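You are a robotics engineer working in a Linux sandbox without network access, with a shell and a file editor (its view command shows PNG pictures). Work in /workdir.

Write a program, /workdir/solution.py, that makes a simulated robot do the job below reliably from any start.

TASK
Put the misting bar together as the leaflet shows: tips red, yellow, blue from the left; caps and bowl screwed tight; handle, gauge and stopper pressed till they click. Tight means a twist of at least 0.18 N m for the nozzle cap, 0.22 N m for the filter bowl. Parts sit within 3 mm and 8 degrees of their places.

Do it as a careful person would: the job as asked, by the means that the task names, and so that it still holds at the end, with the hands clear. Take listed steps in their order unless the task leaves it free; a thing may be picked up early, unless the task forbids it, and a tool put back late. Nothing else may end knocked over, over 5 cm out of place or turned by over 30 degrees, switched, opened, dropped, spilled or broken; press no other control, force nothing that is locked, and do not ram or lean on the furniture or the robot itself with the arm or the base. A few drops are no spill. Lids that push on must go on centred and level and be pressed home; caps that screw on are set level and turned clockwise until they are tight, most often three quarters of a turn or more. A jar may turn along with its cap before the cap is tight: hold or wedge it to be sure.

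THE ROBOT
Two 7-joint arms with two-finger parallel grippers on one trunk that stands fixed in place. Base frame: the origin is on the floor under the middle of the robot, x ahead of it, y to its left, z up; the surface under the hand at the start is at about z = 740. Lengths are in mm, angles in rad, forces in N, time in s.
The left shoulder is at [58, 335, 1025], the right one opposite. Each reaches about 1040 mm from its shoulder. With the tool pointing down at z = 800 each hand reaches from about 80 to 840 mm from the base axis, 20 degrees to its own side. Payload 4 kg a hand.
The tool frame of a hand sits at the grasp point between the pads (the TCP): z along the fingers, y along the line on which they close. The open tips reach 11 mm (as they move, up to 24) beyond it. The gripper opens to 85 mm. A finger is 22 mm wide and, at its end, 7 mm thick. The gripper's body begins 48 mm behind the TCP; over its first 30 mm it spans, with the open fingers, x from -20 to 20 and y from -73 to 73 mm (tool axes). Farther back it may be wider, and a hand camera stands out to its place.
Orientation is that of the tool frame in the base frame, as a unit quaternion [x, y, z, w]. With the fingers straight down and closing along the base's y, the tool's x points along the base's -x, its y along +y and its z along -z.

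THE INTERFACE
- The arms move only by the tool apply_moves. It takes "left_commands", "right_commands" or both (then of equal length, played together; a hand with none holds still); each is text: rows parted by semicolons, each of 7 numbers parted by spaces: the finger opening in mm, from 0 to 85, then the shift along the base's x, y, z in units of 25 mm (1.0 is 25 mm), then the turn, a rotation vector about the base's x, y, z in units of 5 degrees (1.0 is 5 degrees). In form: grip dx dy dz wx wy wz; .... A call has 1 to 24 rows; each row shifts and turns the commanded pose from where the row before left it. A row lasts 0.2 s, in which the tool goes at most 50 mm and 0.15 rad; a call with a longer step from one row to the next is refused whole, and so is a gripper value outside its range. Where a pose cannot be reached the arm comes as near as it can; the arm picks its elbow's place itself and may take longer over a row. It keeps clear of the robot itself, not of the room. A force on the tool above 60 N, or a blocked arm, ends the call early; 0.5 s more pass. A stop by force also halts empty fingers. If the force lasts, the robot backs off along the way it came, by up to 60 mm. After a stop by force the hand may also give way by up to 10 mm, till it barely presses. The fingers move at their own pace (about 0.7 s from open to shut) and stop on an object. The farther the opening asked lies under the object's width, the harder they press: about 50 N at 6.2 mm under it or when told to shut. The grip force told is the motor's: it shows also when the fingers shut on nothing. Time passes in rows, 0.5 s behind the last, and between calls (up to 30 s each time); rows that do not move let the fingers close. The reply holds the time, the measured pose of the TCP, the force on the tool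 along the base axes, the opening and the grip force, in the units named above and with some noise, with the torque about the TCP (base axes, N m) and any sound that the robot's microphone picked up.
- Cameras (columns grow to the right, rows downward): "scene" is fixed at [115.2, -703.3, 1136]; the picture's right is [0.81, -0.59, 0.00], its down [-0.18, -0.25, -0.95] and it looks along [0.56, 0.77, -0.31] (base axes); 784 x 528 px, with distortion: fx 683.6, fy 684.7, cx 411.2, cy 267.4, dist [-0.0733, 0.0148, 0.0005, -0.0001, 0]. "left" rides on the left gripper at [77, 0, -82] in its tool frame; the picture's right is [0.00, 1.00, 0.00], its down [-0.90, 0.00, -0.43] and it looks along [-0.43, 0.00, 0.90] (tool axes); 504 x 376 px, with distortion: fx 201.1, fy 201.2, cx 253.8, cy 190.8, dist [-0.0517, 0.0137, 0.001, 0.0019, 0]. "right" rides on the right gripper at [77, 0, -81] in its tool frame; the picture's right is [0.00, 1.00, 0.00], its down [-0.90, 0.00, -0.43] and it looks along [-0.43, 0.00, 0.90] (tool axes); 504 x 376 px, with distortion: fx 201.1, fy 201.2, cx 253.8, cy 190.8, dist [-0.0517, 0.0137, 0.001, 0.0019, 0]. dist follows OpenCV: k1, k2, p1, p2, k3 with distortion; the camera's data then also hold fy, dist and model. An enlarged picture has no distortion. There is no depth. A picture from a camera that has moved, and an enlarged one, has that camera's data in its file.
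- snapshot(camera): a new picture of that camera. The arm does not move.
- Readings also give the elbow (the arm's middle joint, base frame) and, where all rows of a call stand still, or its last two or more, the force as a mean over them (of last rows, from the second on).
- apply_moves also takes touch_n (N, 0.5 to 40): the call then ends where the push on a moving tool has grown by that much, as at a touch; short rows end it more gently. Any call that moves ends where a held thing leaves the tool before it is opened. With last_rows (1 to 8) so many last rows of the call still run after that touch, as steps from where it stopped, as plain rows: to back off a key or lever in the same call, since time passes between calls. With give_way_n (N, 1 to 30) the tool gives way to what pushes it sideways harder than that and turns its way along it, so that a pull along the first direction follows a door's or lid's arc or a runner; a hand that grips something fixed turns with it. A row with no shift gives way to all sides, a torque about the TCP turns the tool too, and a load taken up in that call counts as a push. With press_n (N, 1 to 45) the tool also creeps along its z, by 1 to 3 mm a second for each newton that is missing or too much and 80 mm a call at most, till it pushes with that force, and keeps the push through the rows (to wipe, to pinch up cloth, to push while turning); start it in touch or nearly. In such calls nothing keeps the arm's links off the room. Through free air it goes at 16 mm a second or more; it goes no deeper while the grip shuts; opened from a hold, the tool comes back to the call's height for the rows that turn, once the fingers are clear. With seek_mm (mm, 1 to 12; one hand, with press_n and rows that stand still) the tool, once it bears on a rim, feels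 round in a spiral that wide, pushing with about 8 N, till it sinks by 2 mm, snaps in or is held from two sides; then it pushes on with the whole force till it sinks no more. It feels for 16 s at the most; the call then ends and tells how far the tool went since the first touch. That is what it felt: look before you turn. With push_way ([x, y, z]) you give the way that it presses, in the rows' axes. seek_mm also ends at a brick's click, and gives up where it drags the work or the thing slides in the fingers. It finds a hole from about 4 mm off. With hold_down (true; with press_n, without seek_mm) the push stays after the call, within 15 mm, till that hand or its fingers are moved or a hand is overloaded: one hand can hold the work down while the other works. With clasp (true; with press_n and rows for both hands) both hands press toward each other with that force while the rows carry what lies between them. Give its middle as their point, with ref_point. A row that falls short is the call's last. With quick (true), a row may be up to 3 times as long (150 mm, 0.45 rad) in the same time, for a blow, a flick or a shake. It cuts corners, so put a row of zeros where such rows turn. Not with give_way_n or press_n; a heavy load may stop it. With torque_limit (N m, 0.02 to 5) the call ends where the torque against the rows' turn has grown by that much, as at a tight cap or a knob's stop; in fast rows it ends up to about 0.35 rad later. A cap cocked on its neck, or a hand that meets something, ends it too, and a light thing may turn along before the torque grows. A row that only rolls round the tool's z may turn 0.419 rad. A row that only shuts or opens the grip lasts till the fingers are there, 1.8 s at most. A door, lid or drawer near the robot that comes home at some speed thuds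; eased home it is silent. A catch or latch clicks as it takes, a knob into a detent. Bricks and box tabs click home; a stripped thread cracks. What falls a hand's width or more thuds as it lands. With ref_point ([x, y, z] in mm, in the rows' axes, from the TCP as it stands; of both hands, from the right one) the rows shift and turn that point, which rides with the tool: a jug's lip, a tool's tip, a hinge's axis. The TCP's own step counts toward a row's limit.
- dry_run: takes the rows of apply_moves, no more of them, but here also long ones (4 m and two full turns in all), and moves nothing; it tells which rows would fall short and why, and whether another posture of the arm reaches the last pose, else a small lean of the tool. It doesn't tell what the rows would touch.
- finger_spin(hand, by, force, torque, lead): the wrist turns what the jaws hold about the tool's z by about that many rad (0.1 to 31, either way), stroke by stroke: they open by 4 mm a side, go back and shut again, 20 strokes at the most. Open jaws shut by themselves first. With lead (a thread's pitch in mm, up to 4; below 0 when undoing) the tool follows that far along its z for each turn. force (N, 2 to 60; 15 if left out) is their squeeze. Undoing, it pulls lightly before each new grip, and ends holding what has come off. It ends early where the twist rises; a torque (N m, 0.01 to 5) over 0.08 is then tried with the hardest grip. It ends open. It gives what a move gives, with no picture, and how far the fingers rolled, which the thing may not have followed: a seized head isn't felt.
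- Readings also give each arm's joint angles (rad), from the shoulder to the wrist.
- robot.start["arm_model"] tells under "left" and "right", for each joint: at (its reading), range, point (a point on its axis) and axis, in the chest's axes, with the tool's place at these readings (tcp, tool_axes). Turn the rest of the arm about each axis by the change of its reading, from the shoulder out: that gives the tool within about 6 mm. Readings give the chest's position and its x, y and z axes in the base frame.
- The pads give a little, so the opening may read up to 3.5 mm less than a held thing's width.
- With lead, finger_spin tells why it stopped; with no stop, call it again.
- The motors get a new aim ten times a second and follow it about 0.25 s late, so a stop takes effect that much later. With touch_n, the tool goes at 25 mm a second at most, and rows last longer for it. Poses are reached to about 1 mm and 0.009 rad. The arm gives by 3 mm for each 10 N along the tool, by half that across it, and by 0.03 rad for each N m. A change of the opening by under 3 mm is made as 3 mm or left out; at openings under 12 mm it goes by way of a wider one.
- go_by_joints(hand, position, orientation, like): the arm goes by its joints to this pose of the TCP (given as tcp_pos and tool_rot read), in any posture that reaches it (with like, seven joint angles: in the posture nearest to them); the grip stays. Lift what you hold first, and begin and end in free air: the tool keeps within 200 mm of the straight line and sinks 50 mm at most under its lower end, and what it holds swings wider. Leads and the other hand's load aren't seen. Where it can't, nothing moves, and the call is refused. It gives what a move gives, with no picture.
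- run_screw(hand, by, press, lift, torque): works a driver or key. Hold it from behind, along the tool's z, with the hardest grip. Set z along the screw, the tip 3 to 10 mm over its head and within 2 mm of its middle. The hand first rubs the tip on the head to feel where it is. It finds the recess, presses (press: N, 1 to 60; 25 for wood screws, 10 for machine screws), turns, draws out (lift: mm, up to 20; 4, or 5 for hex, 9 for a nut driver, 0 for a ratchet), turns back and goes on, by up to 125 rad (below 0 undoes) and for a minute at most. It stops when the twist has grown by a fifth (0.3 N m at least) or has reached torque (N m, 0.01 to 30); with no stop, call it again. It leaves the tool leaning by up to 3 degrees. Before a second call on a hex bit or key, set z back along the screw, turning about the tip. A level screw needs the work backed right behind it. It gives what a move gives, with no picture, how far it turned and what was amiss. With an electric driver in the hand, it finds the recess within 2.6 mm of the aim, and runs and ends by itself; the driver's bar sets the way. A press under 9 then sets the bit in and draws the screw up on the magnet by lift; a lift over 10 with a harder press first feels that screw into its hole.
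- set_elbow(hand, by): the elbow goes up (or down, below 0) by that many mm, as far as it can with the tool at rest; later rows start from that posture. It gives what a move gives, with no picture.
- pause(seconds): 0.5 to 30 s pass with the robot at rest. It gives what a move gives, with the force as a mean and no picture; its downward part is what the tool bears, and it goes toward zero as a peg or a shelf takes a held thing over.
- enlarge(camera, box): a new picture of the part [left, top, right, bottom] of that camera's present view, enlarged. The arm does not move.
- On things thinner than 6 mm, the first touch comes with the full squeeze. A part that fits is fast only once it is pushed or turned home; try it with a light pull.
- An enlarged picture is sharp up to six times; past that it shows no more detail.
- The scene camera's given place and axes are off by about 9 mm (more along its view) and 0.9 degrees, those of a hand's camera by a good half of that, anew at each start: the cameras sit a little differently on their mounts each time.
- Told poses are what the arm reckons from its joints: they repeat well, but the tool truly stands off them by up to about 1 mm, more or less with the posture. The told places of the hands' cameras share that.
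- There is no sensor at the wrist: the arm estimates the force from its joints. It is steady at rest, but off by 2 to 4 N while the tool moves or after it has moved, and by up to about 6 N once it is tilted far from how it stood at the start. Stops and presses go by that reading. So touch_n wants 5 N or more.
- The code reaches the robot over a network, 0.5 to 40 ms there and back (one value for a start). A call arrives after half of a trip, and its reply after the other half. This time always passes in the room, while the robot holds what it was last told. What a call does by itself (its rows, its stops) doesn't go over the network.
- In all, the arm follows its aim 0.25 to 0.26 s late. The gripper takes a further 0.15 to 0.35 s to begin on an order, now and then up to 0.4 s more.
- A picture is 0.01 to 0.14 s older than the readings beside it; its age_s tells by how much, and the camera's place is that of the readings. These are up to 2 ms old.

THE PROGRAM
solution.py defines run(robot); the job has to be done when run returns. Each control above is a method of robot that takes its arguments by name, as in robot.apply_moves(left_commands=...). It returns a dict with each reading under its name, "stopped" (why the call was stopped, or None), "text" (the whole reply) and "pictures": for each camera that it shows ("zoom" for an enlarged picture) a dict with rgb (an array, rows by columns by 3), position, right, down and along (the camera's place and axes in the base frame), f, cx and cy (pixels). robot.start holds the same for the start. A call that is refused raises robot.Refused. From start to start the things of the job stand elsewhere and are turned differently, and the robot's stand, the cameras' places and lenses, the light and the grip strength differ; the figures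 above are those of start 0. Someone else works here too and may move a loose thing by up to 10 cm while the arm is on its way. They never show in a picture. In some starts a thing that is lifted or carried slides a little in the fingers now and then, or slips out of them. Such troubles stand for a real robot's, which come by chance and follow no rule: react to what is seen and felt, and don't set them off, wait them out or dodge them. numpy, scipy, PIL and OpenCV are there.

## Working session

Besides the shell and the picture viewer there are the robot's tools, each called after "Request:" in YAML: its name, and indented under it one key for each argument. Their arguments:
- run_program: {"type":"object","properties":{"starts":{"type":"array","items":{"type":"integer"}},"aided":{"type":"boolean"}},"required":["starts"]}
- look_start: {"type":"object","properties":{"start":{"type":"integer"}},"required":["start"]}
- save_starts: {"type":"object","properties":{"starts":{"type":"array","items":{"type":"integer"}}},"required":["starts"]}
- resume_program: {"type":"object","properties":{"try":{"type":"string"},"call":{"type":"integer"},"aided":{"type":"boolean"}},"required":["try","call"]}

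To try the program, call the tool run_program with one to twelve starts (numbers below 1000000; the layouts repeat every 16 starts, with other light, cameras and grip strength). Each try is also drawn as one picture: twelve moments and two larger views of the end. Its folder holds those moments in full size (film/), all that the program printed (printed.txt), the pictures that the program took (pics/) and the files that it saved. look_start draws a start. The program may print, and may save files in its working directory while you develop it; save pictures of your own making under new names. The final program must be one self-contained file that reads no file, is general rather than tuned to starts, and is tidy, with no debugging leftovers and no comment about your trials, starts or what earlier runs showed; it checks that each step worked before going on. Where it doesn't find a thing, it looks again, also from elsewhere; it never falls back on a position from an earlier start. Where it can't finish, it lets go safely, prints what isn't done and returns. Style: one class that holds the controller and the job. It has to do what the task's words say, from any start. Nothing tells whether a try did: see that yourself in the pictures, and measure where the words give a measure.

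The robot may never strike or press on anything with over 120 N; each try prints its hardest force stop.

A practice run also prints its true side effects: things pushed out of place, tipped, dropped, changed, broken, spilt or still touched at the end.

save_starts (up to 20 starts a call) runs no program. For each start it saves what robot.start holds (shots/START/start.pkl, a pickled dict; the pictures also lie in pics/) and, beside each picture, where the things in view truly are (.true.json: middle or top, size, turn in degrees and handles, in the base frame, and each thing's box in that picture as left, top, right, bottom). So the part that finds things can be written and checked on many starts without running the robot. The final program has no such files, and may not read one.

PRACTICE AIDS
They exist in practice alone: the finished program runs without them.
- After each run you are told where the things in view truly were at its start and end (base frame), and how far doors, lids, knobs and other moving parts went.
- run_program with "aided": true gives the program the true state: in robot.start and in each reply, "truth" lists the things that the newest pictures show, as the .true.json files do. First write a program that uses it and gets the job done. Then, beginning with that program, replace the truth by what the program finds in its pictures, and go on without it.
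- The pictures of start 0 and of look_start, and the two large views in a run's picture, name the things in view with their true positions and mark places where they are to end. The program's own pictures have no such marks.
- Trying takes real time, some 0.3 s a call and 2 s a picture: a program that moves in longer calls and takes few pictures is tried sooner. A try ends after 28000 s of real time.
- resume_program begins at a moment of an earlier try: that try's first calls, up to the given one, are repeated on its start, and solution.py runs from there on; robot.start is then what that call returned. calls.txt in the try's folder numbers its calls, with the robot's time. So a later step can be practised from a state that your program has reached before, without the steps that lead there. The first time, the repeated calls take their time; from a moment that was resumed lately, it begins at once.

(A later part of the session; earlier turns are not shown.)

```bash
cd /workdir && wc -l src/* && cat src/a_geometry.py src/b_models.py
```

```text
  234 src/a_geometry.py
   92 src/b_models.py
  233 src/c_vision.py
  254 src/d_search.py
  229 src/e_planning.py
 1042 total
"""Puts the misting bar together: finds the parts with the hand cameras and fits them in the leaflet's order.

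Lengths are in mm, angles in degrees unless they are joint angles, and all poses are in the base frame.
"""
from functools import lru_cache
from types import SimpleNamespace as Record

import cv2
import numpy as np
from scipy.optimize import least_squares
from scipy.spatial.transform import Rotation

HANDS = ("left", "right")
SIDES = {"left": 1, "right": -1}
TABLE = 740.0
UP = np.array([0.0, 0.0, 1.0])
DOWN = np.diag([-1.0, 1.0, -1.0])
MAP_ORIGIN, MAP_SIZE = np.array([100.0, -850.0]), (1200, 1750)


# ---------------------------------------------------------------- geometry

def unit(v):
    v = np.asarray(v, float)
    return v / np.maximum(np.linalg.norm(v, axis=-1, keepdims=True), 1e-12)


def turn(vector):
    return Rotation.from_rotvec(vector).as_matrix()


def yawed(degrees):
    return turn(np.multiply.outer(np.radians(degrees), UP))


def tilted(degrees):
    return turn(np.multiply.outer(np.radians(degrees), [0.0, 1.0, 0.0]))


def angle(a, b):
    return np.degrees(np.arccos(np.clip((unit(a) * unit(b)).sum(-1), -1, 1)))


def heading(v):
    return np.degrees(np.arctan2(v[..., 1], v[..., 0]))


def wrapped(degrees):
    return (degrees + 180) % 360 - 180


def twist(R):
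    return Rotation.from_matrix(R).as_rotvec()


def pose(R, t):
    return Record(R=R, t=np.array(t, float))


def compose(a, b):
    return pose(a.R @ b.R, (a.R @ b.t[..., None])[..., 0] + a.t)


def inverse(a):
    return pose(a.R.T, -a.t @ a.R)


def shifted(a, shift):
    return Record(**{**vars(a), "t": a.t + shift})


def steps(low, high, gap):
    """Middles of equal pieces, each at most gap long, from low to high."""
    count = max(1, int(np.ceil(abs(high - low) / gap)))
    return low + (np.arange(count) + 0.5) * (high - low) / count


def lattice(*axes):
    return np.stack(np.meshgrid(*axes, indexing="ij"), -1).reshape(-1, len(axes))


def box_skin(box, gap):
    """Points on the faces, edges and corners of a box given as three (low, high) pairs."""
    axes = [np.linspace(low, high, int(np.ceil((high - low) / gap)) + 1) for low, high in box]
    return np.concatenate([lattice(*axes[:k], box[k], *axes[k + 1:]) for k in range(3)])


def solid(profile=(), blocks=(), gap=1.0, colour=None, tinted=(-1, 300)):
    """A shape made of a turned body and of boxes, with its colour over the range of heights tinted.

    The profile lists (radius, height) from the foot outward, up and back in; a third entry marks a corner
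    that shows no edge. A crease row holds a point, the edge's direction there and the outward direction.
    """
    corners = np.array([corner[:2] for corner in profile], float).reshape(-1, 2)
    runs = np.roll(corners, -1, 0) - corners
    normals = unit(runs[:, ::-1] * [1, -1])
    boxes = np.array(blocks, float).reshape(-1, 3, 2)
    creases, skin, section = [], [], None

    def circle(r, z, spacing):
        a = steps(0, 2 * np.pi, spacing / max(r, 1))
        return np.c_[r * np.cos(a), r * np.sin(a), z + 0 * a], np.c_[np.cos(a), np.sin(a), 0 * a]

    for k, corner in enumerate(corners):
        if corner[0] > 0 and len(profile[k]) == 2:
            points, out = circle(*corner, gap)
            lean = unit(normals[k] + normals[k - 1])
            creases.append(np.c_[points, np.cross(UP, out), lean[0] * out + lean[1] * UP])
        for s in np.r_[0, steps(0, 1, 0.7 / np.linalg.norm(runs[k]))]:
            skin.append(circle(*(corner + s * runs[k]), 0.7)[0])
    if len(corners):
        pixels = np.round((corners - [0, corners[:, 1].min() - 1]) * 10).astype(np.int32)
        section = cv2.fillPoly(np.zeros(pixels.max(0)[::-1] + 3, np.uint8), [pixels], 1) > 0
    for box in boxes:
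        skin.append(box_skin(box, 0.7))
        for k in range(3):
            points = lattice(*box[:k], steps(box[k, 0] + 0.5, box[k, 1] - 0.5, gap), *box[k + 1:])
            out = unit(np.sign(points - box.mean(1)) * (np.arange(3) != k))
            creases.append(np.c_[points, 0 * points + np.eye(3)[k], out])
    skin = np.concatenate(skin).astype(np.float32)
    bounds = np.c_[skin.min(0), skin.max(0)].astype(float)
    few = skin[np.random.default_rng(0).choice(len(skin), 800)].astype(float)
    tint = few[(few[:, 2] > tinted[0]) & (few[:, 2] < tinted[1])][:50]
    return Record(corners=corners, runs=runs, normals=normals, section=section, boxes=boxes, gap=gap, skin=skin,
                  creases=np.concatenate(creases), bounds=bounds, middle=bounds.mean(1), few=few, colour=colour,
                  tint=tint - unit(tint * [1, 1, 0]), span=np.linalg.norm(np.ptp(bounds, axis=1)))


def inside(shape, points):
    hit = np.zeros(points.shape[:-1], bool)
    for box in shape.boxes:
        hit |= ((points > box[:, 0]) & (points < box[:, 1])).all(-1)
    if shape.section is not None:
        row = ((points[..., 2] - shape.corners[:, 1].min() + 1) * 10 + 0.5).astype(int)
        column = (np.hypot(points[..., 0], points[..., 1]) * 10 + 0.5).astype(int)
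        hit |= shape.section[row.clip(0, len(shape.section) - 1), column.clip(0, shape.section.shape[1] - 1)]
    return hit


def outline(shape, eye, count):
    """Up to count rows of the shape's creases and rims that show from the eye, in the shape's own frame."""
    rows = [shape.creases]
    distance, bearing = np.hypot(eye[0], eye[1]) + 1e-6, np.arctan2(eye[1], eye[0])
    for corner, run, normal in zip(shape.corners, shape.runs, shape.normals):
        length = np.linalg.norm(run)
        if normal[0] < 0.05 or length < 1.5:
            continue
        cosine = (corner[0] - normal[1] / normal[0] * (eye[2] - corner[1])) / distance
        if abs(cosine) < 1:
            along = corner + steps(0, 1, shape.gap / length)[:, None] * run
            for a in (bearing - np.arccos(cosine), bearing + np.arccos(cosine)):
                plane = np.array([[np.cos(a), np.sin(a), 0], UP])
                rows.append(np.c_[along @ plane, np.tile(np.r_[run @ plane / length, normal @ plane], (len(along), 1))])
    rows = thinned(np.concatenate(rows), 2 * count)
    start = rows[:, :3] + 0.25 * rows[:, 6:]
    march = shape.span * np.linspace(0.1, 1, 24)[:, None] ** 2
    return thinned(rows[~inside(shape, start[:, None] + unit(eye - start)[:, None] * march).any(1)], count)


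def halo(shape, rows, eye):
    """Points just outside the shape's silhouette as seen from the eye."""
    sight = unit(eye - rows[:, :3])
    points = rows[:, :3] + 2.2 * unit(rows[:, 6:] - sight * (rows[:, 6:] * sight).sum(1)[:, None])
    march = shape.span * np.linspace(-0.8, 0.8, 33)[:, None]
    return points[~inside(shape, points[:, None] + sight[:, None] * march).any(1)]


def thinned(rows, count):
    return rows[np.linspace(0, len(rows) - 1, min(count, len(rows))).astype(int)]


def placed(thing, points):
    return points @ thing.R.T + thing.t


def middle(thing):
    return placed(thing, thing.shape.middle)


def cells(points):
    index = (points[..., :2] - MAP_ORIGIN + 0.5).astype(np.int32)
    return index[..., 0].clip(0, MAP_SIZE[0] - 1), index[..., 1].clip(0, MAP_SIZE[1] - 1)


def stamp(heights, things):
    """Raises a height map, in place, to the tops of these things."""
    for thing in things:
        points = placed(thing, thing.shape.skin)
        np.maximum.at(heights, cells(points), points[:, 2].astype(np.float32))
    return heights


def grown(heights, radius):
    return cv2.dilate(heights, cv2.getStructuringElement(cv2.MORPH_ELLIPSE, (2 * radius + 1,) * 2))


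# ---------------------------------------------------------------- the gripper

def tip_reach(opening):
    """How far the finger tips stand beyond the TCP."""
    return np.sqrt(57.5 ** 2 - (opening / 2 - 5.5) ** 2) - 33


def finger_boxes(opening):
    """Pad, finger back and knuckle of both fingers, in the tool frame."""
    y, z = opening / 2, tip_reach(opening)
    one = np.array([[(-11, 11), (y, y + 7), (z - 38, z)], [(-7.5, 7.5), (y + 7, y + 14), (z - 38, z - 5)],
                    [(-19, 19), (max(y - 6, 0), y + 30), (-48, z - 37)]])
    other = one.copy()
    other[:, 1] = -one[:, 1, ::-1]
    return np.concatenate([one, other])


BODY_BOXES = np.array([[(-20, 20), (-73, 73), (-100, -48)], [(-62, 40), (-42, 42), (-150, -76)],
                       [(40, 106), (-25, 25), (-125, -70)], [(-47, 82), (-47, 47), (-190, -146)],
                       [(-50, 50), (-50, 50), (-355, -190)]], float)
BODY_POINTS = np.concatenate([box_skin(box, 14) for box in BODY_BOXES])


def finger_points(opening, closed=None):
    """Points on the fingers, and on the pads as they stand when closed further."""
    points = [box_skin(box, 3.7 if k % 3 < 2 else 7) for k, box in enumerate(finger_boxes(opening))]
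    return np.concatenate(points + [box_skin(box, 3.7) for box in (finger_boxes(closed)[::3] if closed else ())])


def blocked(eye, points, boxes):
    """Whether the line from the eye to each point passes through one of the boxes."""
    enter, leave = 0.0, 1.0
    for k in range(3):
        first, second = (boxes[:, k].T - eye[k])[..., None] / (points[:, k] - eye[k] + 1e-9)
        enter, leave = np.maximum(enter, np.minimum(first, second)), np.minimum(leave, np.maximum(first, second))
    return (enter < leave).any(0)


# ---------------------------------------------------------------- the things of the job

def kind(shape, grips=(), rests=(0, 180, 90), count=1, seat=0.0, mouth=0.0, symmetry=15):
    """A kind of part.

    A grip is (width, from height, to height) and, on a part that isn't round, the bearing of the hand; rests
    are the tilts it can lie at; seat is the height of its foot over the table when it is set in, and mouth
    that at which the foot meets its place; it fits there alike at turns that lie its symmetry apart.
    """
    return Record(shape=shape, grips=grips, rests=rests, count=count, seat=seat, mouth=mouth, symmetry=symmetry,
                  round=shape.section is not None)


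def spray_tip(colour):
    shape = solid([(0, 0), (2, 0), (2.9, 3.4), (2.9, 6.3, 0), (8.9, 6.3), (8.9, 9.2), (6.6, 9.2, 0), (6.6, 21.5),
                   (4, 24), (0, 24)], colour=colour, tinted=(6, 23))
    return kind(shape, [(13.1, 9.2, 21.5)], (0, 180, 102), seat=70, mouth=76)


KINDS = {
    "strainer": kind(solid([(0, 0), (3.4, 0), (4.9, 2.2), (4.9, 18.6, 0), (8.55, 18.6), (8.55, 27.1), (7.75, 27.9),
                            (4.7, 27.9), (3.9, 27.1), (3.9, 18.6, 0), (0, 18.6)], colour="brass", tinted=(19, 28)),
                     [(17.0, 18.6, 27.6)], (0, 180, 78), count=3, seat=48, mouth=66),
    "red tip": spray_tip("red"),
    "yellow tip": spray_tip("yellow"),
    "blue tip": spray_tip("blue"),
    "green tip": spray_tip("green"),
    "cap": kind(solid([(11.5, 0), (16.15, 0), (16.15, 24), (15.2, 24.8), (7.7, 24.8), (6.9, 24), (6.9, 20, 0),
                       (11.5, 20, 0)], gap=1.5, colour="dark"),
                [(32.5, 1, 24)], count=3, seat=64, mouth=94),
    "ring": kind(solid([(19.35, 1), (20.35, 0), (23.3, 0), (24.3, 1), (24.3, 3), (23.3, 4), (20.35, 4), (19.35, 3)],
                       gap=3, colour="red", tinted=(3.9, 5)), rests=(0,), seat=56),
    "cartridge": kind(solid([(6.4, 0), (13.7, 0), (13.7, 2.4), (13.4, 2.5, 0), (13.4, 55.5, 0), (13.7, 55.6),
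                             (13.7, 57.4), (13.1, 58), (6.8, 58), (6.4, 57.6)], gap=1.8, colour="dark"),
                      [(26.7, 20, 57.5)], (0, 90), seat=68, mouth=85.5),
    "bowl": kind(solid([(21.3, 0), (24, 0), (25, 1), (25, 15.9), (23.1, 15.9, 0), (23.1, 75.5), (0, 75.5),
                        (0, 73, 0), (21.3, 73, 0)], gap=2.5, colour="blue", tinted=(0.5, 15.5)),
                 [(46.2, 28, 74)], (91, 0, 180), seat=66, mouth=126),
    "handle": kind(solid(blocks=[[(-7.8, 7.8), (-9.8, 9.8), (0, 15.3)], [(-3.7, 3.7), (9.8, 25.6), (3.5, 19)],
                                 [(-3.7, 3.7), (-25.6, -9.8), (3.5, 19)]], gap=1.3, colour="red", tinted=(2, 17)),
                   [(15.7, 0, 15.3, 90), (51.2, 3.5, 19, 0)], seat=55, mouth=63.5, symmetry=180),
    "stopper": kind(solid([(0, 0), (2.3, 0), (3.9, 2.7), (3.9, 16, 0), (7.35, 16), (7.35, 30.4), (5.8, 32), (0, 32)],
                          colour="orange", tinted=(2, 31)),
                    [(14.8, 16, 30.5)], (90, 180, 0), seat=49, mouth=64.3),
    "gauge": kind(solid([(0, 0), (3.2, 0), (4.65, 2.8), (4.65, 24.8, 0), (21, 24.8), (21, 42), (18.9, 42), (0, 42)],
                        gap=1.8, colour="pale", tinted=(25, 43)),
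                  [(41.2, 25, 42)], (0, 180, 57), seat=49, mouth=64.3, symmetry=360),
}

# Hue and half width of each colour, in degrees.
HUES = {"red": (2, 16), "orange": (23, 12), "brass": (41, 15), "yellow": (50, 14), "green": (125, 45),
        "blue": (218, 28)}


def port(radius, flat, bore, top, wall, colour=None):
    """The top of a tube that stands on the bar."""
    return solid([(bore, top - wall, 0), (radius, top - wall, 0), (radius, top - 1), (radius - 1, top), (flat, top),
                  (bore, top - 1)], colour=colour, tinted=(top - 1, top + 1))


def rod(radius, start, end):
    return solid([(0, start), (radius, start), (radius, end), (0, end)], gap=50)


# The bar's frame: the origin on the table under the drain, y along the bar toward the filter.
NOZZLE = port(11, 7, 6, 66, 9)
STATIONS = {
    "drain": (0.0, port(8.45, 5.1, 4.1, 64.3, 2.5, "blue")),
    "nozzle 3": (60.0, NOZZLE),
    "nozzle 2": (135.5, NOZZLE),
    "nozzle 1": (211.0, NOZZLE),
    "gauge": (284.0, port(8.45, 6.15, 5.1, 64.3, 2.5, "blue")),
    "valve": (351.0, solid(blocks=[[(-4.45, 4.45), (-2.74, 2.74), (53.5, 60.2)],
                                   [(-2.84, 2.84), (-1.21, 1.21), (60.2, 63.5)]], gap=0.6)),
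    "filter": (426.0, solid([(0, 20), (24.9, 20, 0), (24.9, 55.7), (19.2, 55.7, 0), (19.2, 66.5), (17.7, 68),
                             (5.8, 68, 0), (5.8, 82), (3.7, 85.5), (0, 85.5)], gap=1.5)),
}
PIPE_HEIGHT = 30.5
PIPES = [rod(12, -16, 426), rod(9, 426, 490)] + [rod(14, s - 16, s + 16) for s in (0, 60, 135.5, 211, 284)]
VALVE_BODY = solid([(0, 20), (16, 20), (16, 47), (11, 53.5), (0, 53.5)], gap=50)
BOARD = solid(blocks=[[(-40, 40), (-23, 487), (0, 12)]] + [[(-16, 16), (s - 6, s + 6), (12, 36)]
                                                            for s in (30, 173.3, 317.5)], gap=50)
WHITE_TRAY = solid(blocks=[[(-50.3, 50.3), (-110.2, 110.2), (0, 23)]], gap=4, colour="pale")
BLUE_TRAY = solid([(0, 23), (20.5, 23, 0), (20.5, 34, 0), (17.3, 34, 0), (17.3, 36, 0), (0, 36)],
                  [[(-35, 35), (-173, 37), (0, 23)]], gap=4, colour="blue")
LEAFLET = solid(blocks=[[(0, 0.5), (-210.5, 210.5), (0, 299)]], gap=8, colour="pale")
LEAFLET_STAND = solid(blocks=[[(140, 250), (-210, 210), (263, 264)]], gap=99)
# Shape, lean and range of distances behind the bar.
SURROUNDINGS = {"white tray": (WHITE_TRAY, 0, (70, 220)), "blue tray": (BLUE_TRAY, 0, (60, 210)),
                "leaflet": (LEAFLET, 28, (200, 390))}
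```

```bash
cd /workdir && cat src/c_vision.py src/d_search.py
```

```text
# ---------------------------------------------------------------- pictures

SIGHT_STEPS = np.geomspace(4, 260, 20)[:, None]


def project(view, points):
    local = (points - view.eye) @ view.axes
    return view.centre + view.f * local[..., :2] / np.maximum(local[..., 2:], 1.0)


def sight(view, pixels):
    flat = (np.asarray(pixels, float) - view.centre) / view.f
    return unit(np.concatenate([flat, np.ones_like(flat[..., :1])], -1) @ view.axes.T)


def at_height(view, pixels, z):
    way = sight(view, pixels)
    return view.eye + way * ((z - view.eye[2]) / np.minimum(way[..., 2], -0.05))[..., None]


def pixels_per_mm(view, point):
    return view.f / max((point - view.eye) @ view.axes[:, 2], 1.0)


def in_frame(view, pixels):
    x, y = pixels[..., 0], pixels[..., 1]
    return (x > 3) & (y > 3) & (x < view.soft.shape[1] - 4) & (y < view.soft.shape[0] - 4)


def lookup(image, pixels, *layer):
    index = (pixels + 0.5).astype(np.int32)
    return image[(index[..., 1].clip(0, image.shape[0] - 1), index[..., 0].clip(0, image.shape[1] - 1), *layer)]


def visible(view, points, heights=None):
    """Whether the points are in the picture, clear of the gripper and of what the height map holds."""
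    shown = in_frame(view, project(view, points))
    points, tool = points[shown], view.tool
    clear = ~blocked((view.eye - tool.t) @ tool.R, (points - tool.t) @ tool.R, view.blockers)
    if heights is not None:
        path = points[:, None] + unit(view.eye - points)[:, None] * SIGHT_STEPS
        clear &= (path[..., 2] > heights[cells(path)] - 1).all(1)
    shown[shown] = clear
    return shown


def edge_normals(view, points, directions):
    return unit((project(view, points + 0.1 * directions) - project(view, points))[..., ::-1] * [1, -1])


def edge_maps(view):
    """For eight directions, how clearly an edge runs across that direction (0 to 255), at about a pixel a mm."""
    if view.edges is None:
        small = cv2.resize(view.soft, None, fx=view.shrink, fy=view.shrink, interpolation=cv2.INTER_AREA)
        gx, gy = (cv2.Sobel(small, cv2.CV_32F, *order, scale=1 / 1600) for order in ((1, 0), (0, 1)))
        xx, xy, yy = (gx * gx).sum(2), (gx * gy).sum(2), (gy * gy).sum(2)
        power = [np.sqrt(np.abs(np.cos(a) ** 2 * xx + np.sin(2 * a) * xy + np.sin(a) ** 2 * yy))
                 for a in np.arange(8) * np.pi / 8]
        clear = [cv2.GaussianBlur(np.clip(power[k] - power[k - 4], 0, 6), (0, 0), 0.8) for k in range(8)]
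        view.edges = (np.stack(clear, -1) * 42).astype(np.uint8)
    return view.edges


def nearest_edges(view, pixels, normals, reach):
    """Offset along each normal to the most likely edge within reach, and that edge's strength."""
    offsets = np.arange(-round(reach) - 2, round(reach) + 3.0)
    profile = 0
    for side in (-1.5, 0, 1.5):
        grid = (pixels + side * normals[:, ::-1] * [1, -1])[:, None] + normals[:, None] * offsets[:, None]
        profile = profile + cv2.remap(view.soft, grid.astype(np.float32), None, cv2.INTER_LINEAR,
                                      borderMode=cv2.BORDER_REPLICATE) / 600
    slope = np.linalg.norm(profile[:, 2:] - profile[:, :-2], axis=2) / 2
    before, here, after = slope[:, :-2], slope[:, 1:-1], slope[:, 2:]
    merit = ((here >= before) & (here > after) & (here > 1.5)) * np.sqrt(np.minimum(here, 40))
    merit = merit * np.exp(-(offsets[2:-2] / (0.8 * reach)) ** 2)
    best = np.arange(len(pixels)), merit.argmax(1)
    a, b, c = before[best], here[best], after[best]
    found = merit[best] > 0
    return found * (offsets[2:-2][best[1]] + 0.5 * (a - c) / np.minimum(a - 2 * b + c, -1e-6)), found * b


def colour_map(view, colour):
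    """How well each pixel shows a colour, from 0 to 255."""
    if colour not in view.colours:
        hue, saturation, value, shade = cv2.split(view.tones)
        level = np.arange(256, dtype=np.float32)
        match = np.clip((level - 45) / 45, 0, 1)[saturation]
        match *= np.clip((level - 8) / 12, 0, 1)[cv2.multiply(saturation, value, scale=1 / 255)]
        if colour == "dark":
            match = np.clip((205 - level) / 70, 0, 1)[shade] * (1 - match)
        elif colour == "pale":
            match = np.clip((level - 50) / 60, 0, 1)[shade] * (1 - match)
        elif colour == "green line":
            ratio = view.soft[..., 1].astype(np.float32) / view.soft[..., 0]
            lines = cv2.morphologyEx(ratio, cv2.MORPH_TOPHAT, np.ones((int(7 / view.shrink) | 1,) * 2, np.uint8))
            match = np.clip((lines - 0.02) / 0.06, 0, 1)
        else:
            match *= np.exp(-(wrapped(level * 360 / 256 - HUES[colour][0]) / HUES[colour][1]) ** 4)[hue]
        view.colours[colour] = (255 * match).astype(np.uint8)
    return view.colours[colour]


def agreement(view, thing, shifts, heights=None, sharp=False):
    """How well the picture shows the thing at each shift of its place, and how much of it is in sight.

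    Edges count where the outline says they are; a colour must fill the thing and end at its silhouette.
    """
    shape, centre = thing.shape, shifts.mean(0)
    eye = (view.eye - thing.t - centre) @ thing.R
    rows = outline(shape, eye, 400 if sharp else 70)
    samples = [rows[:, :3]] + ([shape.tint, halo(shape, thinned(rows, 60), eye)] if shape.colour else [])
    points = placed(thing, np.concatenate(samples))
    role = np.repeat(np.arange(len(samples)), [len(sample) for sample in samples])
    shown = visible(view, points + centre, heights)
    edge = shown & (role == 0)
    if edge.sum() < 8:
        return np.zeros(len(shifts)), 0.0

    def pixels(chosen):
        return project(view, points[chosen] + shifts[:, None])

    normals = edge_normals(view, points[edge] + centre, rows[edge[:len(rows)], 3:6] @ thing.R.T)
    if sharp:
        slack = max(1.2, 0.5 * pixels_per_mm(view, thing.t))
        offset, strength = nearest_edges(view, pixels(edge)[0], normals, 2 * slack)
        score = np.mean(np.minimum(strength / 5, 1) * np.exp(-(offset / slack) ** 2), keepdims=True)
    else:
        direction = np.round(heading(normals) / 22.5).astype(int) % 8
        where = pixels(edge)
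        score = (lookup(edge_maps(view), (where + 0.5) * view.shrink - 0.5, direction) * in_frame(view, where))
        score = score.mean(1) / 255
    if shape.colour:
        filled, spilt = (lookup(colour_map(view, shape.colour), pixels(chosen)).sum(1) / (255 * max(chosen.sum(), 1))
                         for chosen in (shown & (role == 1), shown & (role == 2)))
        score = 0.6 * score + 0.4 * (score * filled if shape.colour == "pale" else filled * (1 - spilt))
    return score, edge.sum() / len(rows)


def refine(thing, views, doubt, reaches, heights=None):
    """Moves a thing so that its outline falls on the edges of the views; returns it with its score.

    doubt is the covariance of its shift and turn. Each view may disagree with the others by its own slack,
    and by 1 % in apparent size.
    """
    shape, size = thing.shape, 6 + 3 * len(views)
    prior = np.zeros((size, size))
    prior[:6, :6] = np.linalg.inv(doubt)
    for k, view in enumerate(views):
        way = middle(thing) - view.eye
        ray = np.outer(unit(way), unit(way))
        prior[6 + 3 * k:9 + 3 * k, 6 + 3 * k:9 + 3 * k] = (np.eye(3) - ray) / view.slack ** 2 + ray / (way @ way * 1e-4)
    state = np.zeros(size)

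    def moved():
        R = turn(state[3:6]) @ thing.R
        return Record(**{**vars(thing), "R": R, "t": middle(thing) + state[:3] - R @ shape.middle})

    for reach in reaches:
        now, matches = moved(), []
        for k, view in enumerate(views):
            own = slice(6 + 3 * k, 9 + 3 * k)
            rows = outline(shape, (view.eye - now.t - state[own]) @ now.R, 400)
            rows = rows[visible(view, placed(now, rows[:, :3]) + state[own], heights)]
            if len(rows) >= 8:
                points = placed(now, rows[:, :3]) + state[own]
                pixels, normals = project(view, points), edge_normals(view, points, rows[:, 3:6] @ now.R.T)
                span = max(2.0, reach * pixels_per_mm(view, now.t))
                offset, strength = nearest_edges(view, pixels, normals, span)
                slopes = np.stack([((project(view, points + e) - pixels) * normals).sum(1) * 100
                                   for e in np.eye(3) / 100], 1)
                jacobian = np.zeros((len(rows), size))
                jacobian[:, :3] = jacobian[:, own] = slopes
                jacobian[:, 3:6] = np.cross(points - middle(now), slopes)
                matches.append((jacobian, offset, np.minimum(strength / 12, 1) / 3, 0 * offset + 0.35 * span))
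        if not matches:
            break
        jacobian, offset, trust, scale = (np.concatenate(column) for column in zip(*matches))
        step = np.zeros(size)
        for _ in range(4):
            weighted = jacobian.T * (trust / (1 + ((offset - jacobian @ step) / scale) ** 2))
            step = np.linalg.solve(weighted @ jacobian + prior, weighted @ offset - prior @ state)
        state += step
    result = moved()
    result.offsets = state[6:].reshape(-1, 3)
    marks = [agreement(view, result, offset[None], heights, sharp=True) for view, offset in zip(views, result.offsets)]
    weights = np.array([shown ** 2 for _, shown in marks])
    result.evidence = weights.sum()
    result.score = weights @ [score[0] for score, _ in marks] / max(weights.sum(), 0.1)
    return result


def spread(shift, swing, frame=np.eye(3)):
    """Covariance of a pose from its standard deviations (mm, degrees) along the axes of a frame."""
    axes = np.kron(np.eye(2), frame)
    return axes @ np.diag(np.r_[np.ones(3) * shift, np.radians(np.ones(3) * swing)] ** 2) @ axes.T


def make(name, shape, R, t):
    return Record(name=name, shape=shape, R=R, t=np.array(t, float), score=0.0)


def read_picture(picture, gains):
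    """A view without lens distortion, with the images that the searches work on."""
    rgb, f, centre = picture["rgb"], picture["f"], np.array([picture["cx"], picture["cy"]])
    if "dist" in picture:
        lens = np.array([[f, 0, centre[0]], [0, picture.get("fy", f), centre[1]], [0, 0, 1]])
        rgb = cv2.undistort(rgb, lens, np.array(picture["dist"], float), None,
                            np.array([[f, 0, centre[0]], [0, f, centre[1]], [0, 0, 1]]))
    u, _, vt = np.linalg.svd(np.stack([picture["right"], picture["down"], picture["along"]], 1))
    eye = np.array(picture["position"], float)
    soft = cv2.GaussianBlur(4000 * np.sqrt(rgb.astype(np.float32) + 10), (0, 0), 0.9).astype(np.uint16)
    hsv = cv2.cvtColor((cv2.GaussianBlur(rgb, (0, 0), 0.8) * gains).astype(np.uint8), cv2.COLOR_RGB2HSV_FULL)
    scale = f / max(eye[2] - TABLE, 100)
    width = int(np.clip(70 * scale, 15, 250)) | 1
    ground = cv2.morphologyEx(hsv[..., 2], cv2.MORPH_CLOSE, np.ones((width, width), np.uint8))
    shade = (255.0 * hsv[..., 2] / np.maximum(ground, 1)).astype(np.uint8)
    return Record(f=f, centre=centre, told_eye=eye, told_axes=u @ vt, eye=eye, axes=u @ vt, soft=soft,
                  tones=np.dstack([hsv, shade]), shrink=min(1.0, 1.3 / scale), edges=None, colours={}, slack=1.0)


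def remount(view, mount):
    """Corrects a view's place and axes by the camera's true seat on its mount."""
    view.eye, view.axes = view.told_eye + view.told_axes @ mount[:3], view.told_axes @ turn(mount[3:])


def white_balance(rgb):
    """Gains that turn the steel table grey."""
    pixels = rgb[:rgb.shape[0] * 3 // 5].reshape(-1, 3).astype(float)
    pixels = pixels[(pixels.max(1) < 235) & (pixels.min(1) > 50)]
    cast = np.median(pixels / pixels.sum(1)[:, None], 0)
    return (cast.min() / cast).astype(np.float32)


# ---------------------------------------------------------------- finding things

PLAN_X, PLAN_Y = np.arange(200.0, 1130, 3), np.arange(-720.0, 800, 3)
LEANS = (25, 55, 125)
LIKELY, SURE = 0.55, 0.8


def plan_maps(views, colours, level, heights=None):
    """For each colour, how strongly the views show it over each cell of the table, at the heights in level."""
    grid = np.c_[lattice(PLAN_X, PLAN_Y), np.broadcast_to(level, len(PLAN_X) * len(PLAN_Y))]
    total, count = np.zeros((len(colours), len(grid)), np.float32), np.zeros(len(grid), np.float32)
    for view in views:
        shown = visible(view, grid, heights)
        pixels = project(view, grid[shown])
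        count[shown] += 1
        for layer, colour in zip(total, colours):
            layer[shown] += lookup(colour_map(view, colour), pixels) / 255
    return dict(zip(colours, (total / np.maximum(count, 1)).reshape(-1, len(PLAN_X), len(PLAN_Y))))


def peaks(plan, size):
    """Places of the patches of about that size in a map, strongest first, leaving out long and broad areas."""
    plan = np.minimum(*(cv2.morphologyEx(plan, cv2.MORPH_TOPHAT, np.ones(line, np.uint8))
                        for line in ((1, 25), (25, 1))))
    plan = cv2.GaussianBlur(plan, (0, 0), size / 9) - cv2.GaussianBlur(plan, (0, 0), size / 3)
    rows, columns = np.nonzero((plan == grown(plan, 5)) & (plan > 0.025))
    best = np.argsort(-plan[rows, columns])
    return np.c_[PLAN_X[rows[best]], PLAN_Y[columns[best]]]


def flat_shifts(reach, gap):
    side = np.arange(-round(reach / gap), round(reach / gap) + 1) * gap
    return lattice(side, side, [0.0])


def best_views(views, thing, count, heights=None):
    """The views that show the thing best, from different directions."""
    points, centre = placed(thing, thing.shape.few[:40]), middle(thing)
    merits = np.array([visible(view, points, heights).mean() ** 2 * np.sqrt(pixels_per_mm(view, centre))
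                       for view in views])
    ways, chosen = np.array([view.eye - centre for view in views]), []
    while len(chosen) < count and merits.max() > 0.1:
        chosen.append(views[merits.argmax()])
        merits = merits * (angle(ways, ways[merits.argmax()]) > 5)
    return chosen


def sweep(things, views, shifts, heights=None):
    """Each of these guesses at its best shift, best first."""
    side, results = round(len(shifts) ** 0.5), []
    for thing in things:
        marks = [agreement(view, thing, shifts, heights) for view in views]
        weights = np.array([shown ** 2 for _, shown in marks])
        exact = np.array([score for score, _ in marks], np.float32)
        loose = np.array([cv2.dilate(score.reshape(side, side), np.ones((3, 3))).ravel() for score in exact])
        total = weights @ (exact + loose) / (2 * max(weights.sum(), 0.3))
        results.append(make(thing.name, thing.shape, thing.R, thing.t + shifts[total.argmax()]))
        results[-1].score = total.max()
    return sorted(results, key=lambda thing: -thing.score)


def station(bar, name):
    along, shape = STATIONS[name]
    return make(name, shape, bar.R, placed(bar, np.array([0, along, 0])))


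def bar_pieces(bar):
    lying = bar.R @ turn([-np.pi / 2, 0, 0])
    return ([station(bar, name) for name in STATIONS] + [make("board", BOARD, bar.R, bar.t)]
            + [make("pipe", pipe, lying, bar.t + PIPE_HEIGHT * UP) for pipe in PIPES]
            + [make("valve", VALVE_BODY, bar.R, station(bar, "valve").t)])


def find_bar(views):
    """The bar, known by its two blue fittings on a dark pipe; None if the views don't show it."""
    spots = peaks(plan_maps(views, ["blue"], TABLE + 64)["blue"], 16)[:12]
    dark = plan_maps(views, ["dark"], TABLE + 38)["dark"]
    strips = lattice([0.0, -32, 32], np.arange(0.0, 440, 5), [0.0])
    best, best_score = None, 0.3
    for drain in spots:
        for gauge in spots[np.abs(np.linalg.norm(spots - drain, axis=1) - STATIONS["gauge"][0]) < 18]:
            bar = Record(R=yawed(heading(gauge - drain) - 90), t=np.r_[drain, TABLE])
            pipe, *sides = lookup(dark, (placed(bar, strips)[:, 1::-1] - [PLAN_Y[0], PLAN_X[0]]) / 3).reshape(3, -1)
            score = np.mean(pipe - np.mean(sides, 0))
            if score > best_score:
                best, best_score = bar, score
    return best


def port_marks(views, bar, names, reach):
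    """Where the views show the tops of these stations, as (view, point in the bar's frame, pixel)."""
    marks = []
    for view in views:
        for name in names:
            guess = station(bar, name)
            if visible(view, placed(guess, guess.shape.few[:40])).all():
                found = refine(sweep([guess], [view], flat_shifts(reach, 1))[0], [view], spread([2, 2, 0.01], 0.01),
                               (1.5, 1, 0.7))
                top = np.array([0, 0, KINDS["ring"].seat + 8])
                if found.score > 0.45:
                    marks.append((view, top + [0, STATIONS[name][0], 0],
                                  project(view, placed(found, top) + found.offsets[0])))
    return marks


def calibrate(marks, bar):
    """The bar's pose and the seat of each camera on its mount that explain the marks best."""
    eyes, axes = (np.array([getattr(view, key) for view, _, _ in marks]) for key in ("told_eye", "told_axes"))
    hands = np.array([HANDS.index(view.hand) for view, _, _ in marks])
    points = np.array([point for _, point, _ in marks])
    rays = np.array([(pixel - view.centre) / view.f for view, _, pixel in marks])
    # The bar's shift and turn; then for each hand its camera's shift and turn, and the error of its told place.
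    scales = np.r_[50, 50, 10, np.tile([4, 4, 4, 0.012, 0.012, 0.012, 0.7, 0.7, 0.7], 2)]

    def unpack(x):
        x = x * scales
        return Record(R=yawed(x[2]) @ bar.R, t=bar.t + [x[0], x[1], 0]), x[3:].reshape(2, 9)

    def misfits(x):
        pose, own = unpack(x)
        own = own[hands]
        local = np.einsum("ni,nij->nj", placed(pose, points) - eyes - own[:, 6:], axes) - own[:, :3]
        local = np.einsum("ni,nij->nj", local, turn(own[:, 3:6]))
        error = (local[:, :2] - rays * local[:, 2:]) / (local[:, 2:] / 400)
        return np.r_[(error / (1 + (error ** 2).sum(1, keepdims=True) / 4) ** 0.3).ravel(), x]

    pose, own = unpack(least_squares(misfits, np.zeros(len(scales))).x)
    return pose, dict(zip(HANDS, own[:, :6]))


def find_behind(overviews, views, bar, name, heights):
    """A tray or the leaflet; they stand behind the bar and roughly in line with it."""
    shape, lean, depths = SURROUNDINGS[name]
    found = []
    for spot in placed(bar, lattice(steps(*depths, 52), steps(-120, 600, 52), [0.0])):
        yaws = np.arange(-12, 13, 2) if lean else np.arange(-30, 31, 4)
        guesses = [make(name, shape, bar.R @ yawed(yaw) @ tilted(lean), spot) for yaw in yaws]
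        chosen = best_views(overviews, guesses[len(yaws) // 2], 2)
        if chosen:
            found += sweep(guesses, chosen, flat_shifts(24, 4), heights)[:2]
    found = sorted(found, key=lambda thing: -thing.score)[:5]
    return max((refine(thing, best_views(views, thing, 4), spread([5, 5, 0.3], [0.1, 0.1, 2]), (7, 5, 3, 2, 2), heights)
                for thing in found), key=lambda thing: thing.score, default=None)


def height_map(bar, surroundings):
    things = bar_pieces(bar) + surroundings
    things += [make("stand", LEAFLET_STAND, thing.R @ tilted(-SURROUNDINGS["leaflet"][1]), thing.t)
               for thing in surroundings if thing.name == "leaflet"]
    return stamp(np.full(MAP_SIZE, TABLE, np.float32), things)


def resting(name, R, spot, level):
    """A part turned by R with its middle over a spot and its lowest point at a level."""
    shape = KINDS[name].shape
    return make(name, shape, R, np.r_[spot[:2] - (R @ shape.middle)[:2], level - (shape.skin @ R[2]).min()])


def levels_near(heights, spot):
    """The heights of the flat tops around a spot; a tray also holds things in its holes."""
    patch = heights[cells(spot + lattice(*[np.arange(-14, 15.0)] * 2))].round()
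    levels, counts = np.unique(patch, return_counts=True)
    levels = list(levels[(counts > 45) & (levels < TABLE + 37)])
    return levels + [TABLE + 18] * (TABLE + 23 in levels)


def read_dial(gauge, views):
    """Turns a gauge so that its x axis points up the dial, and weighs the dial's print into its score."""
    flat = lattice(*[np.arange(-13, 13.1, 0.65)] * 2)
    flat = np.c_[flat, np.full(len(flat), 42.0)][np.linalg.norm(flat, axis=1) < 13]
    turns = yawed(np.arange(0, 360, 2.5))
    local = flat @ turns
    radius, bearing = np.linalg.norm(flat[:, :2], axis=1), heading(local)
    arc = np.hypot(radius - 10.35, np.maximum(np.abs(bearing + 8) - 38, 0) / 5.5) - 1
    needle = radius * np.sin(np.radians(np.minimum(np.abs(wrapped(bearing - 135)), 90))) - 0.2
    ink = np.clip(0.5 - np.minimum(np.minimum(arc, needle), radius - 2) / 2, 0, 1)
    matches = []
    for view, offset in zip(views, gauge.offsets):
        points = placed(gauge, flat) + offset
        if angle(gauge.R[:, 2], view.eye - points[0]) < 65 and visible(view, points[::20]).mean() > 0.85:
            grey = lookup(view.soft, project(view, points)).sum(1, float)
            matches.append(unit(ink - ink.mean(1, keepdims=True)) @ unit(grey.mean() - grey))
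    match = np.mean(matches, 0) if matches else np.array([gauge.score - 0.1])
    gauge.R = gauge.R @ turns[match.argmax()]
    gauge.score = min(0.45 * gauge.score + 0.62 * match.max(), 1)


def fit_part(guess, views, heights, doubt, reaches=(2.5, 1.8, 1.2, 1, 1)):
    part = refine(guess, views, doubt, reaches, heights)
    if part.name == "gauge":
        read_dial(part, views)
    return part


def identify(name, spot, views, heights, tilts):
    """The pose in which a part of this kind near a spot explains the views best, or None.

    At one of its rests a part keeps its tilt and stays on its support; at other tilts it leans freely.
    """
    model, levels = KINDS[name], levels_near(heights, spot)
    views = best_views(views, resting(name, np.eye(3), spot, max(levels, default=TABLE)), 3, heights)
    if not (levels and views and tilts):
        return None
    free = tilts[0] not in model.rests
    turns = [yawed(yaw) @ tilted(tilt) for tilt in tilts
             for yaw in range(0, 1 if model.round and tilt % 180 == 0 else 360, 30 if free else 15)]
    guesses = [resting(name, R, spot, level) for R in turns for level in (levels[:1] if free else levels)]
    shifts = flat_shifts(12 + 15 * (model.shape.span > 60), 1.5)
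    if len(guesses) > 6:
        guesses, shifts = sweep(guesses, views[:1], shifts, heights)[:6], flat_shifts(4.5, 1.5)
    guesses = [guess for guess in sweep(guesses, views, shifts, heights)[:3] if guess.score > 0.35]
    doubt = spread(3, 12) if free else spread([3, 3, 0.7], [1, 1, 8])
    part = max((fit_part(guess, views, heights, doubt) for guess in guesses if guess.score > guesses[0].score - 0.1),
               key=lambda part: part.score, default=None)
    if part:
        part.score *= min(0.7 + 0.2 * part.evidence, 1) - 0.03 * free
    return part


def overlapping(a, b):
    core = placed(a, 0.8 * a.shape.few + 0.2 * a.shape.middle)
    return inside(b.shape, (core - b.t) @ b.R).mean() > 0.05 or np.linalg.norm(middle(a) - middle(b)) < 12


def find_parts(views, known, heights):
    """The parts that the views show besides the known ones: first those at their usual rest, then the others."""
    parts, found = list(known), []

    def wanted(name):
        return KINDS[name].count - sum(part.name == name for part in parts)

    names = [name for name in KINDS if wanted(name) > 0]
    support = heights[cells(lattice(PLAN_X, PLAN_Y))]
    open_ground = grown(support.reshape(len(PLAN_X), -1), 1) < TABLE + 37
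    colours = {KINDS[name].shape.colour for name in names} - {"pale"} | {"brass"}
    plans = plan_maps(views, sorted(colours), np.minimum(support + 12, TABLE + 38), heights)
    if "gauge" in names:
        plans["pale"] = 2 * plan_maps(views, ["green line"], support + 40, heights)["green line"] + plans["brass"] / 4
    for stage, needed in enumerate((0.68, 0.68, 0.68, LIKELY)):
        for name in names:
            model = KINDS[name]
            tilts = (model.rests[:1], model.rests[1:], LEANS, ())[stage]
            if wanted(name) > 0:
                spots = peaks(plans[model.shape.colour] * open_ground, 25 if model.shape.colour == "dark" else 15)
                spots = [spot for spot in spots
                         if all(np.linalg.norm(spot - middle(part)[:2]) > part.shape.span / 2.5 for part in parts)]
                count = 30 if tilts == (0,) and model.round else wanted(name) + (6, 3, 2, 0)[stage]
                found += filter(None, (identify(name, spot, views, heights, tilts) for spot in spots[:count]))
        for part in sorted(found, key=lambda part: -part.score):
            if part.score > needed and wanted(part.name) > 0 and not any(overlapping(part, other) for other in parts):
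                parts.append(part)
    return parts[len(known):]
```

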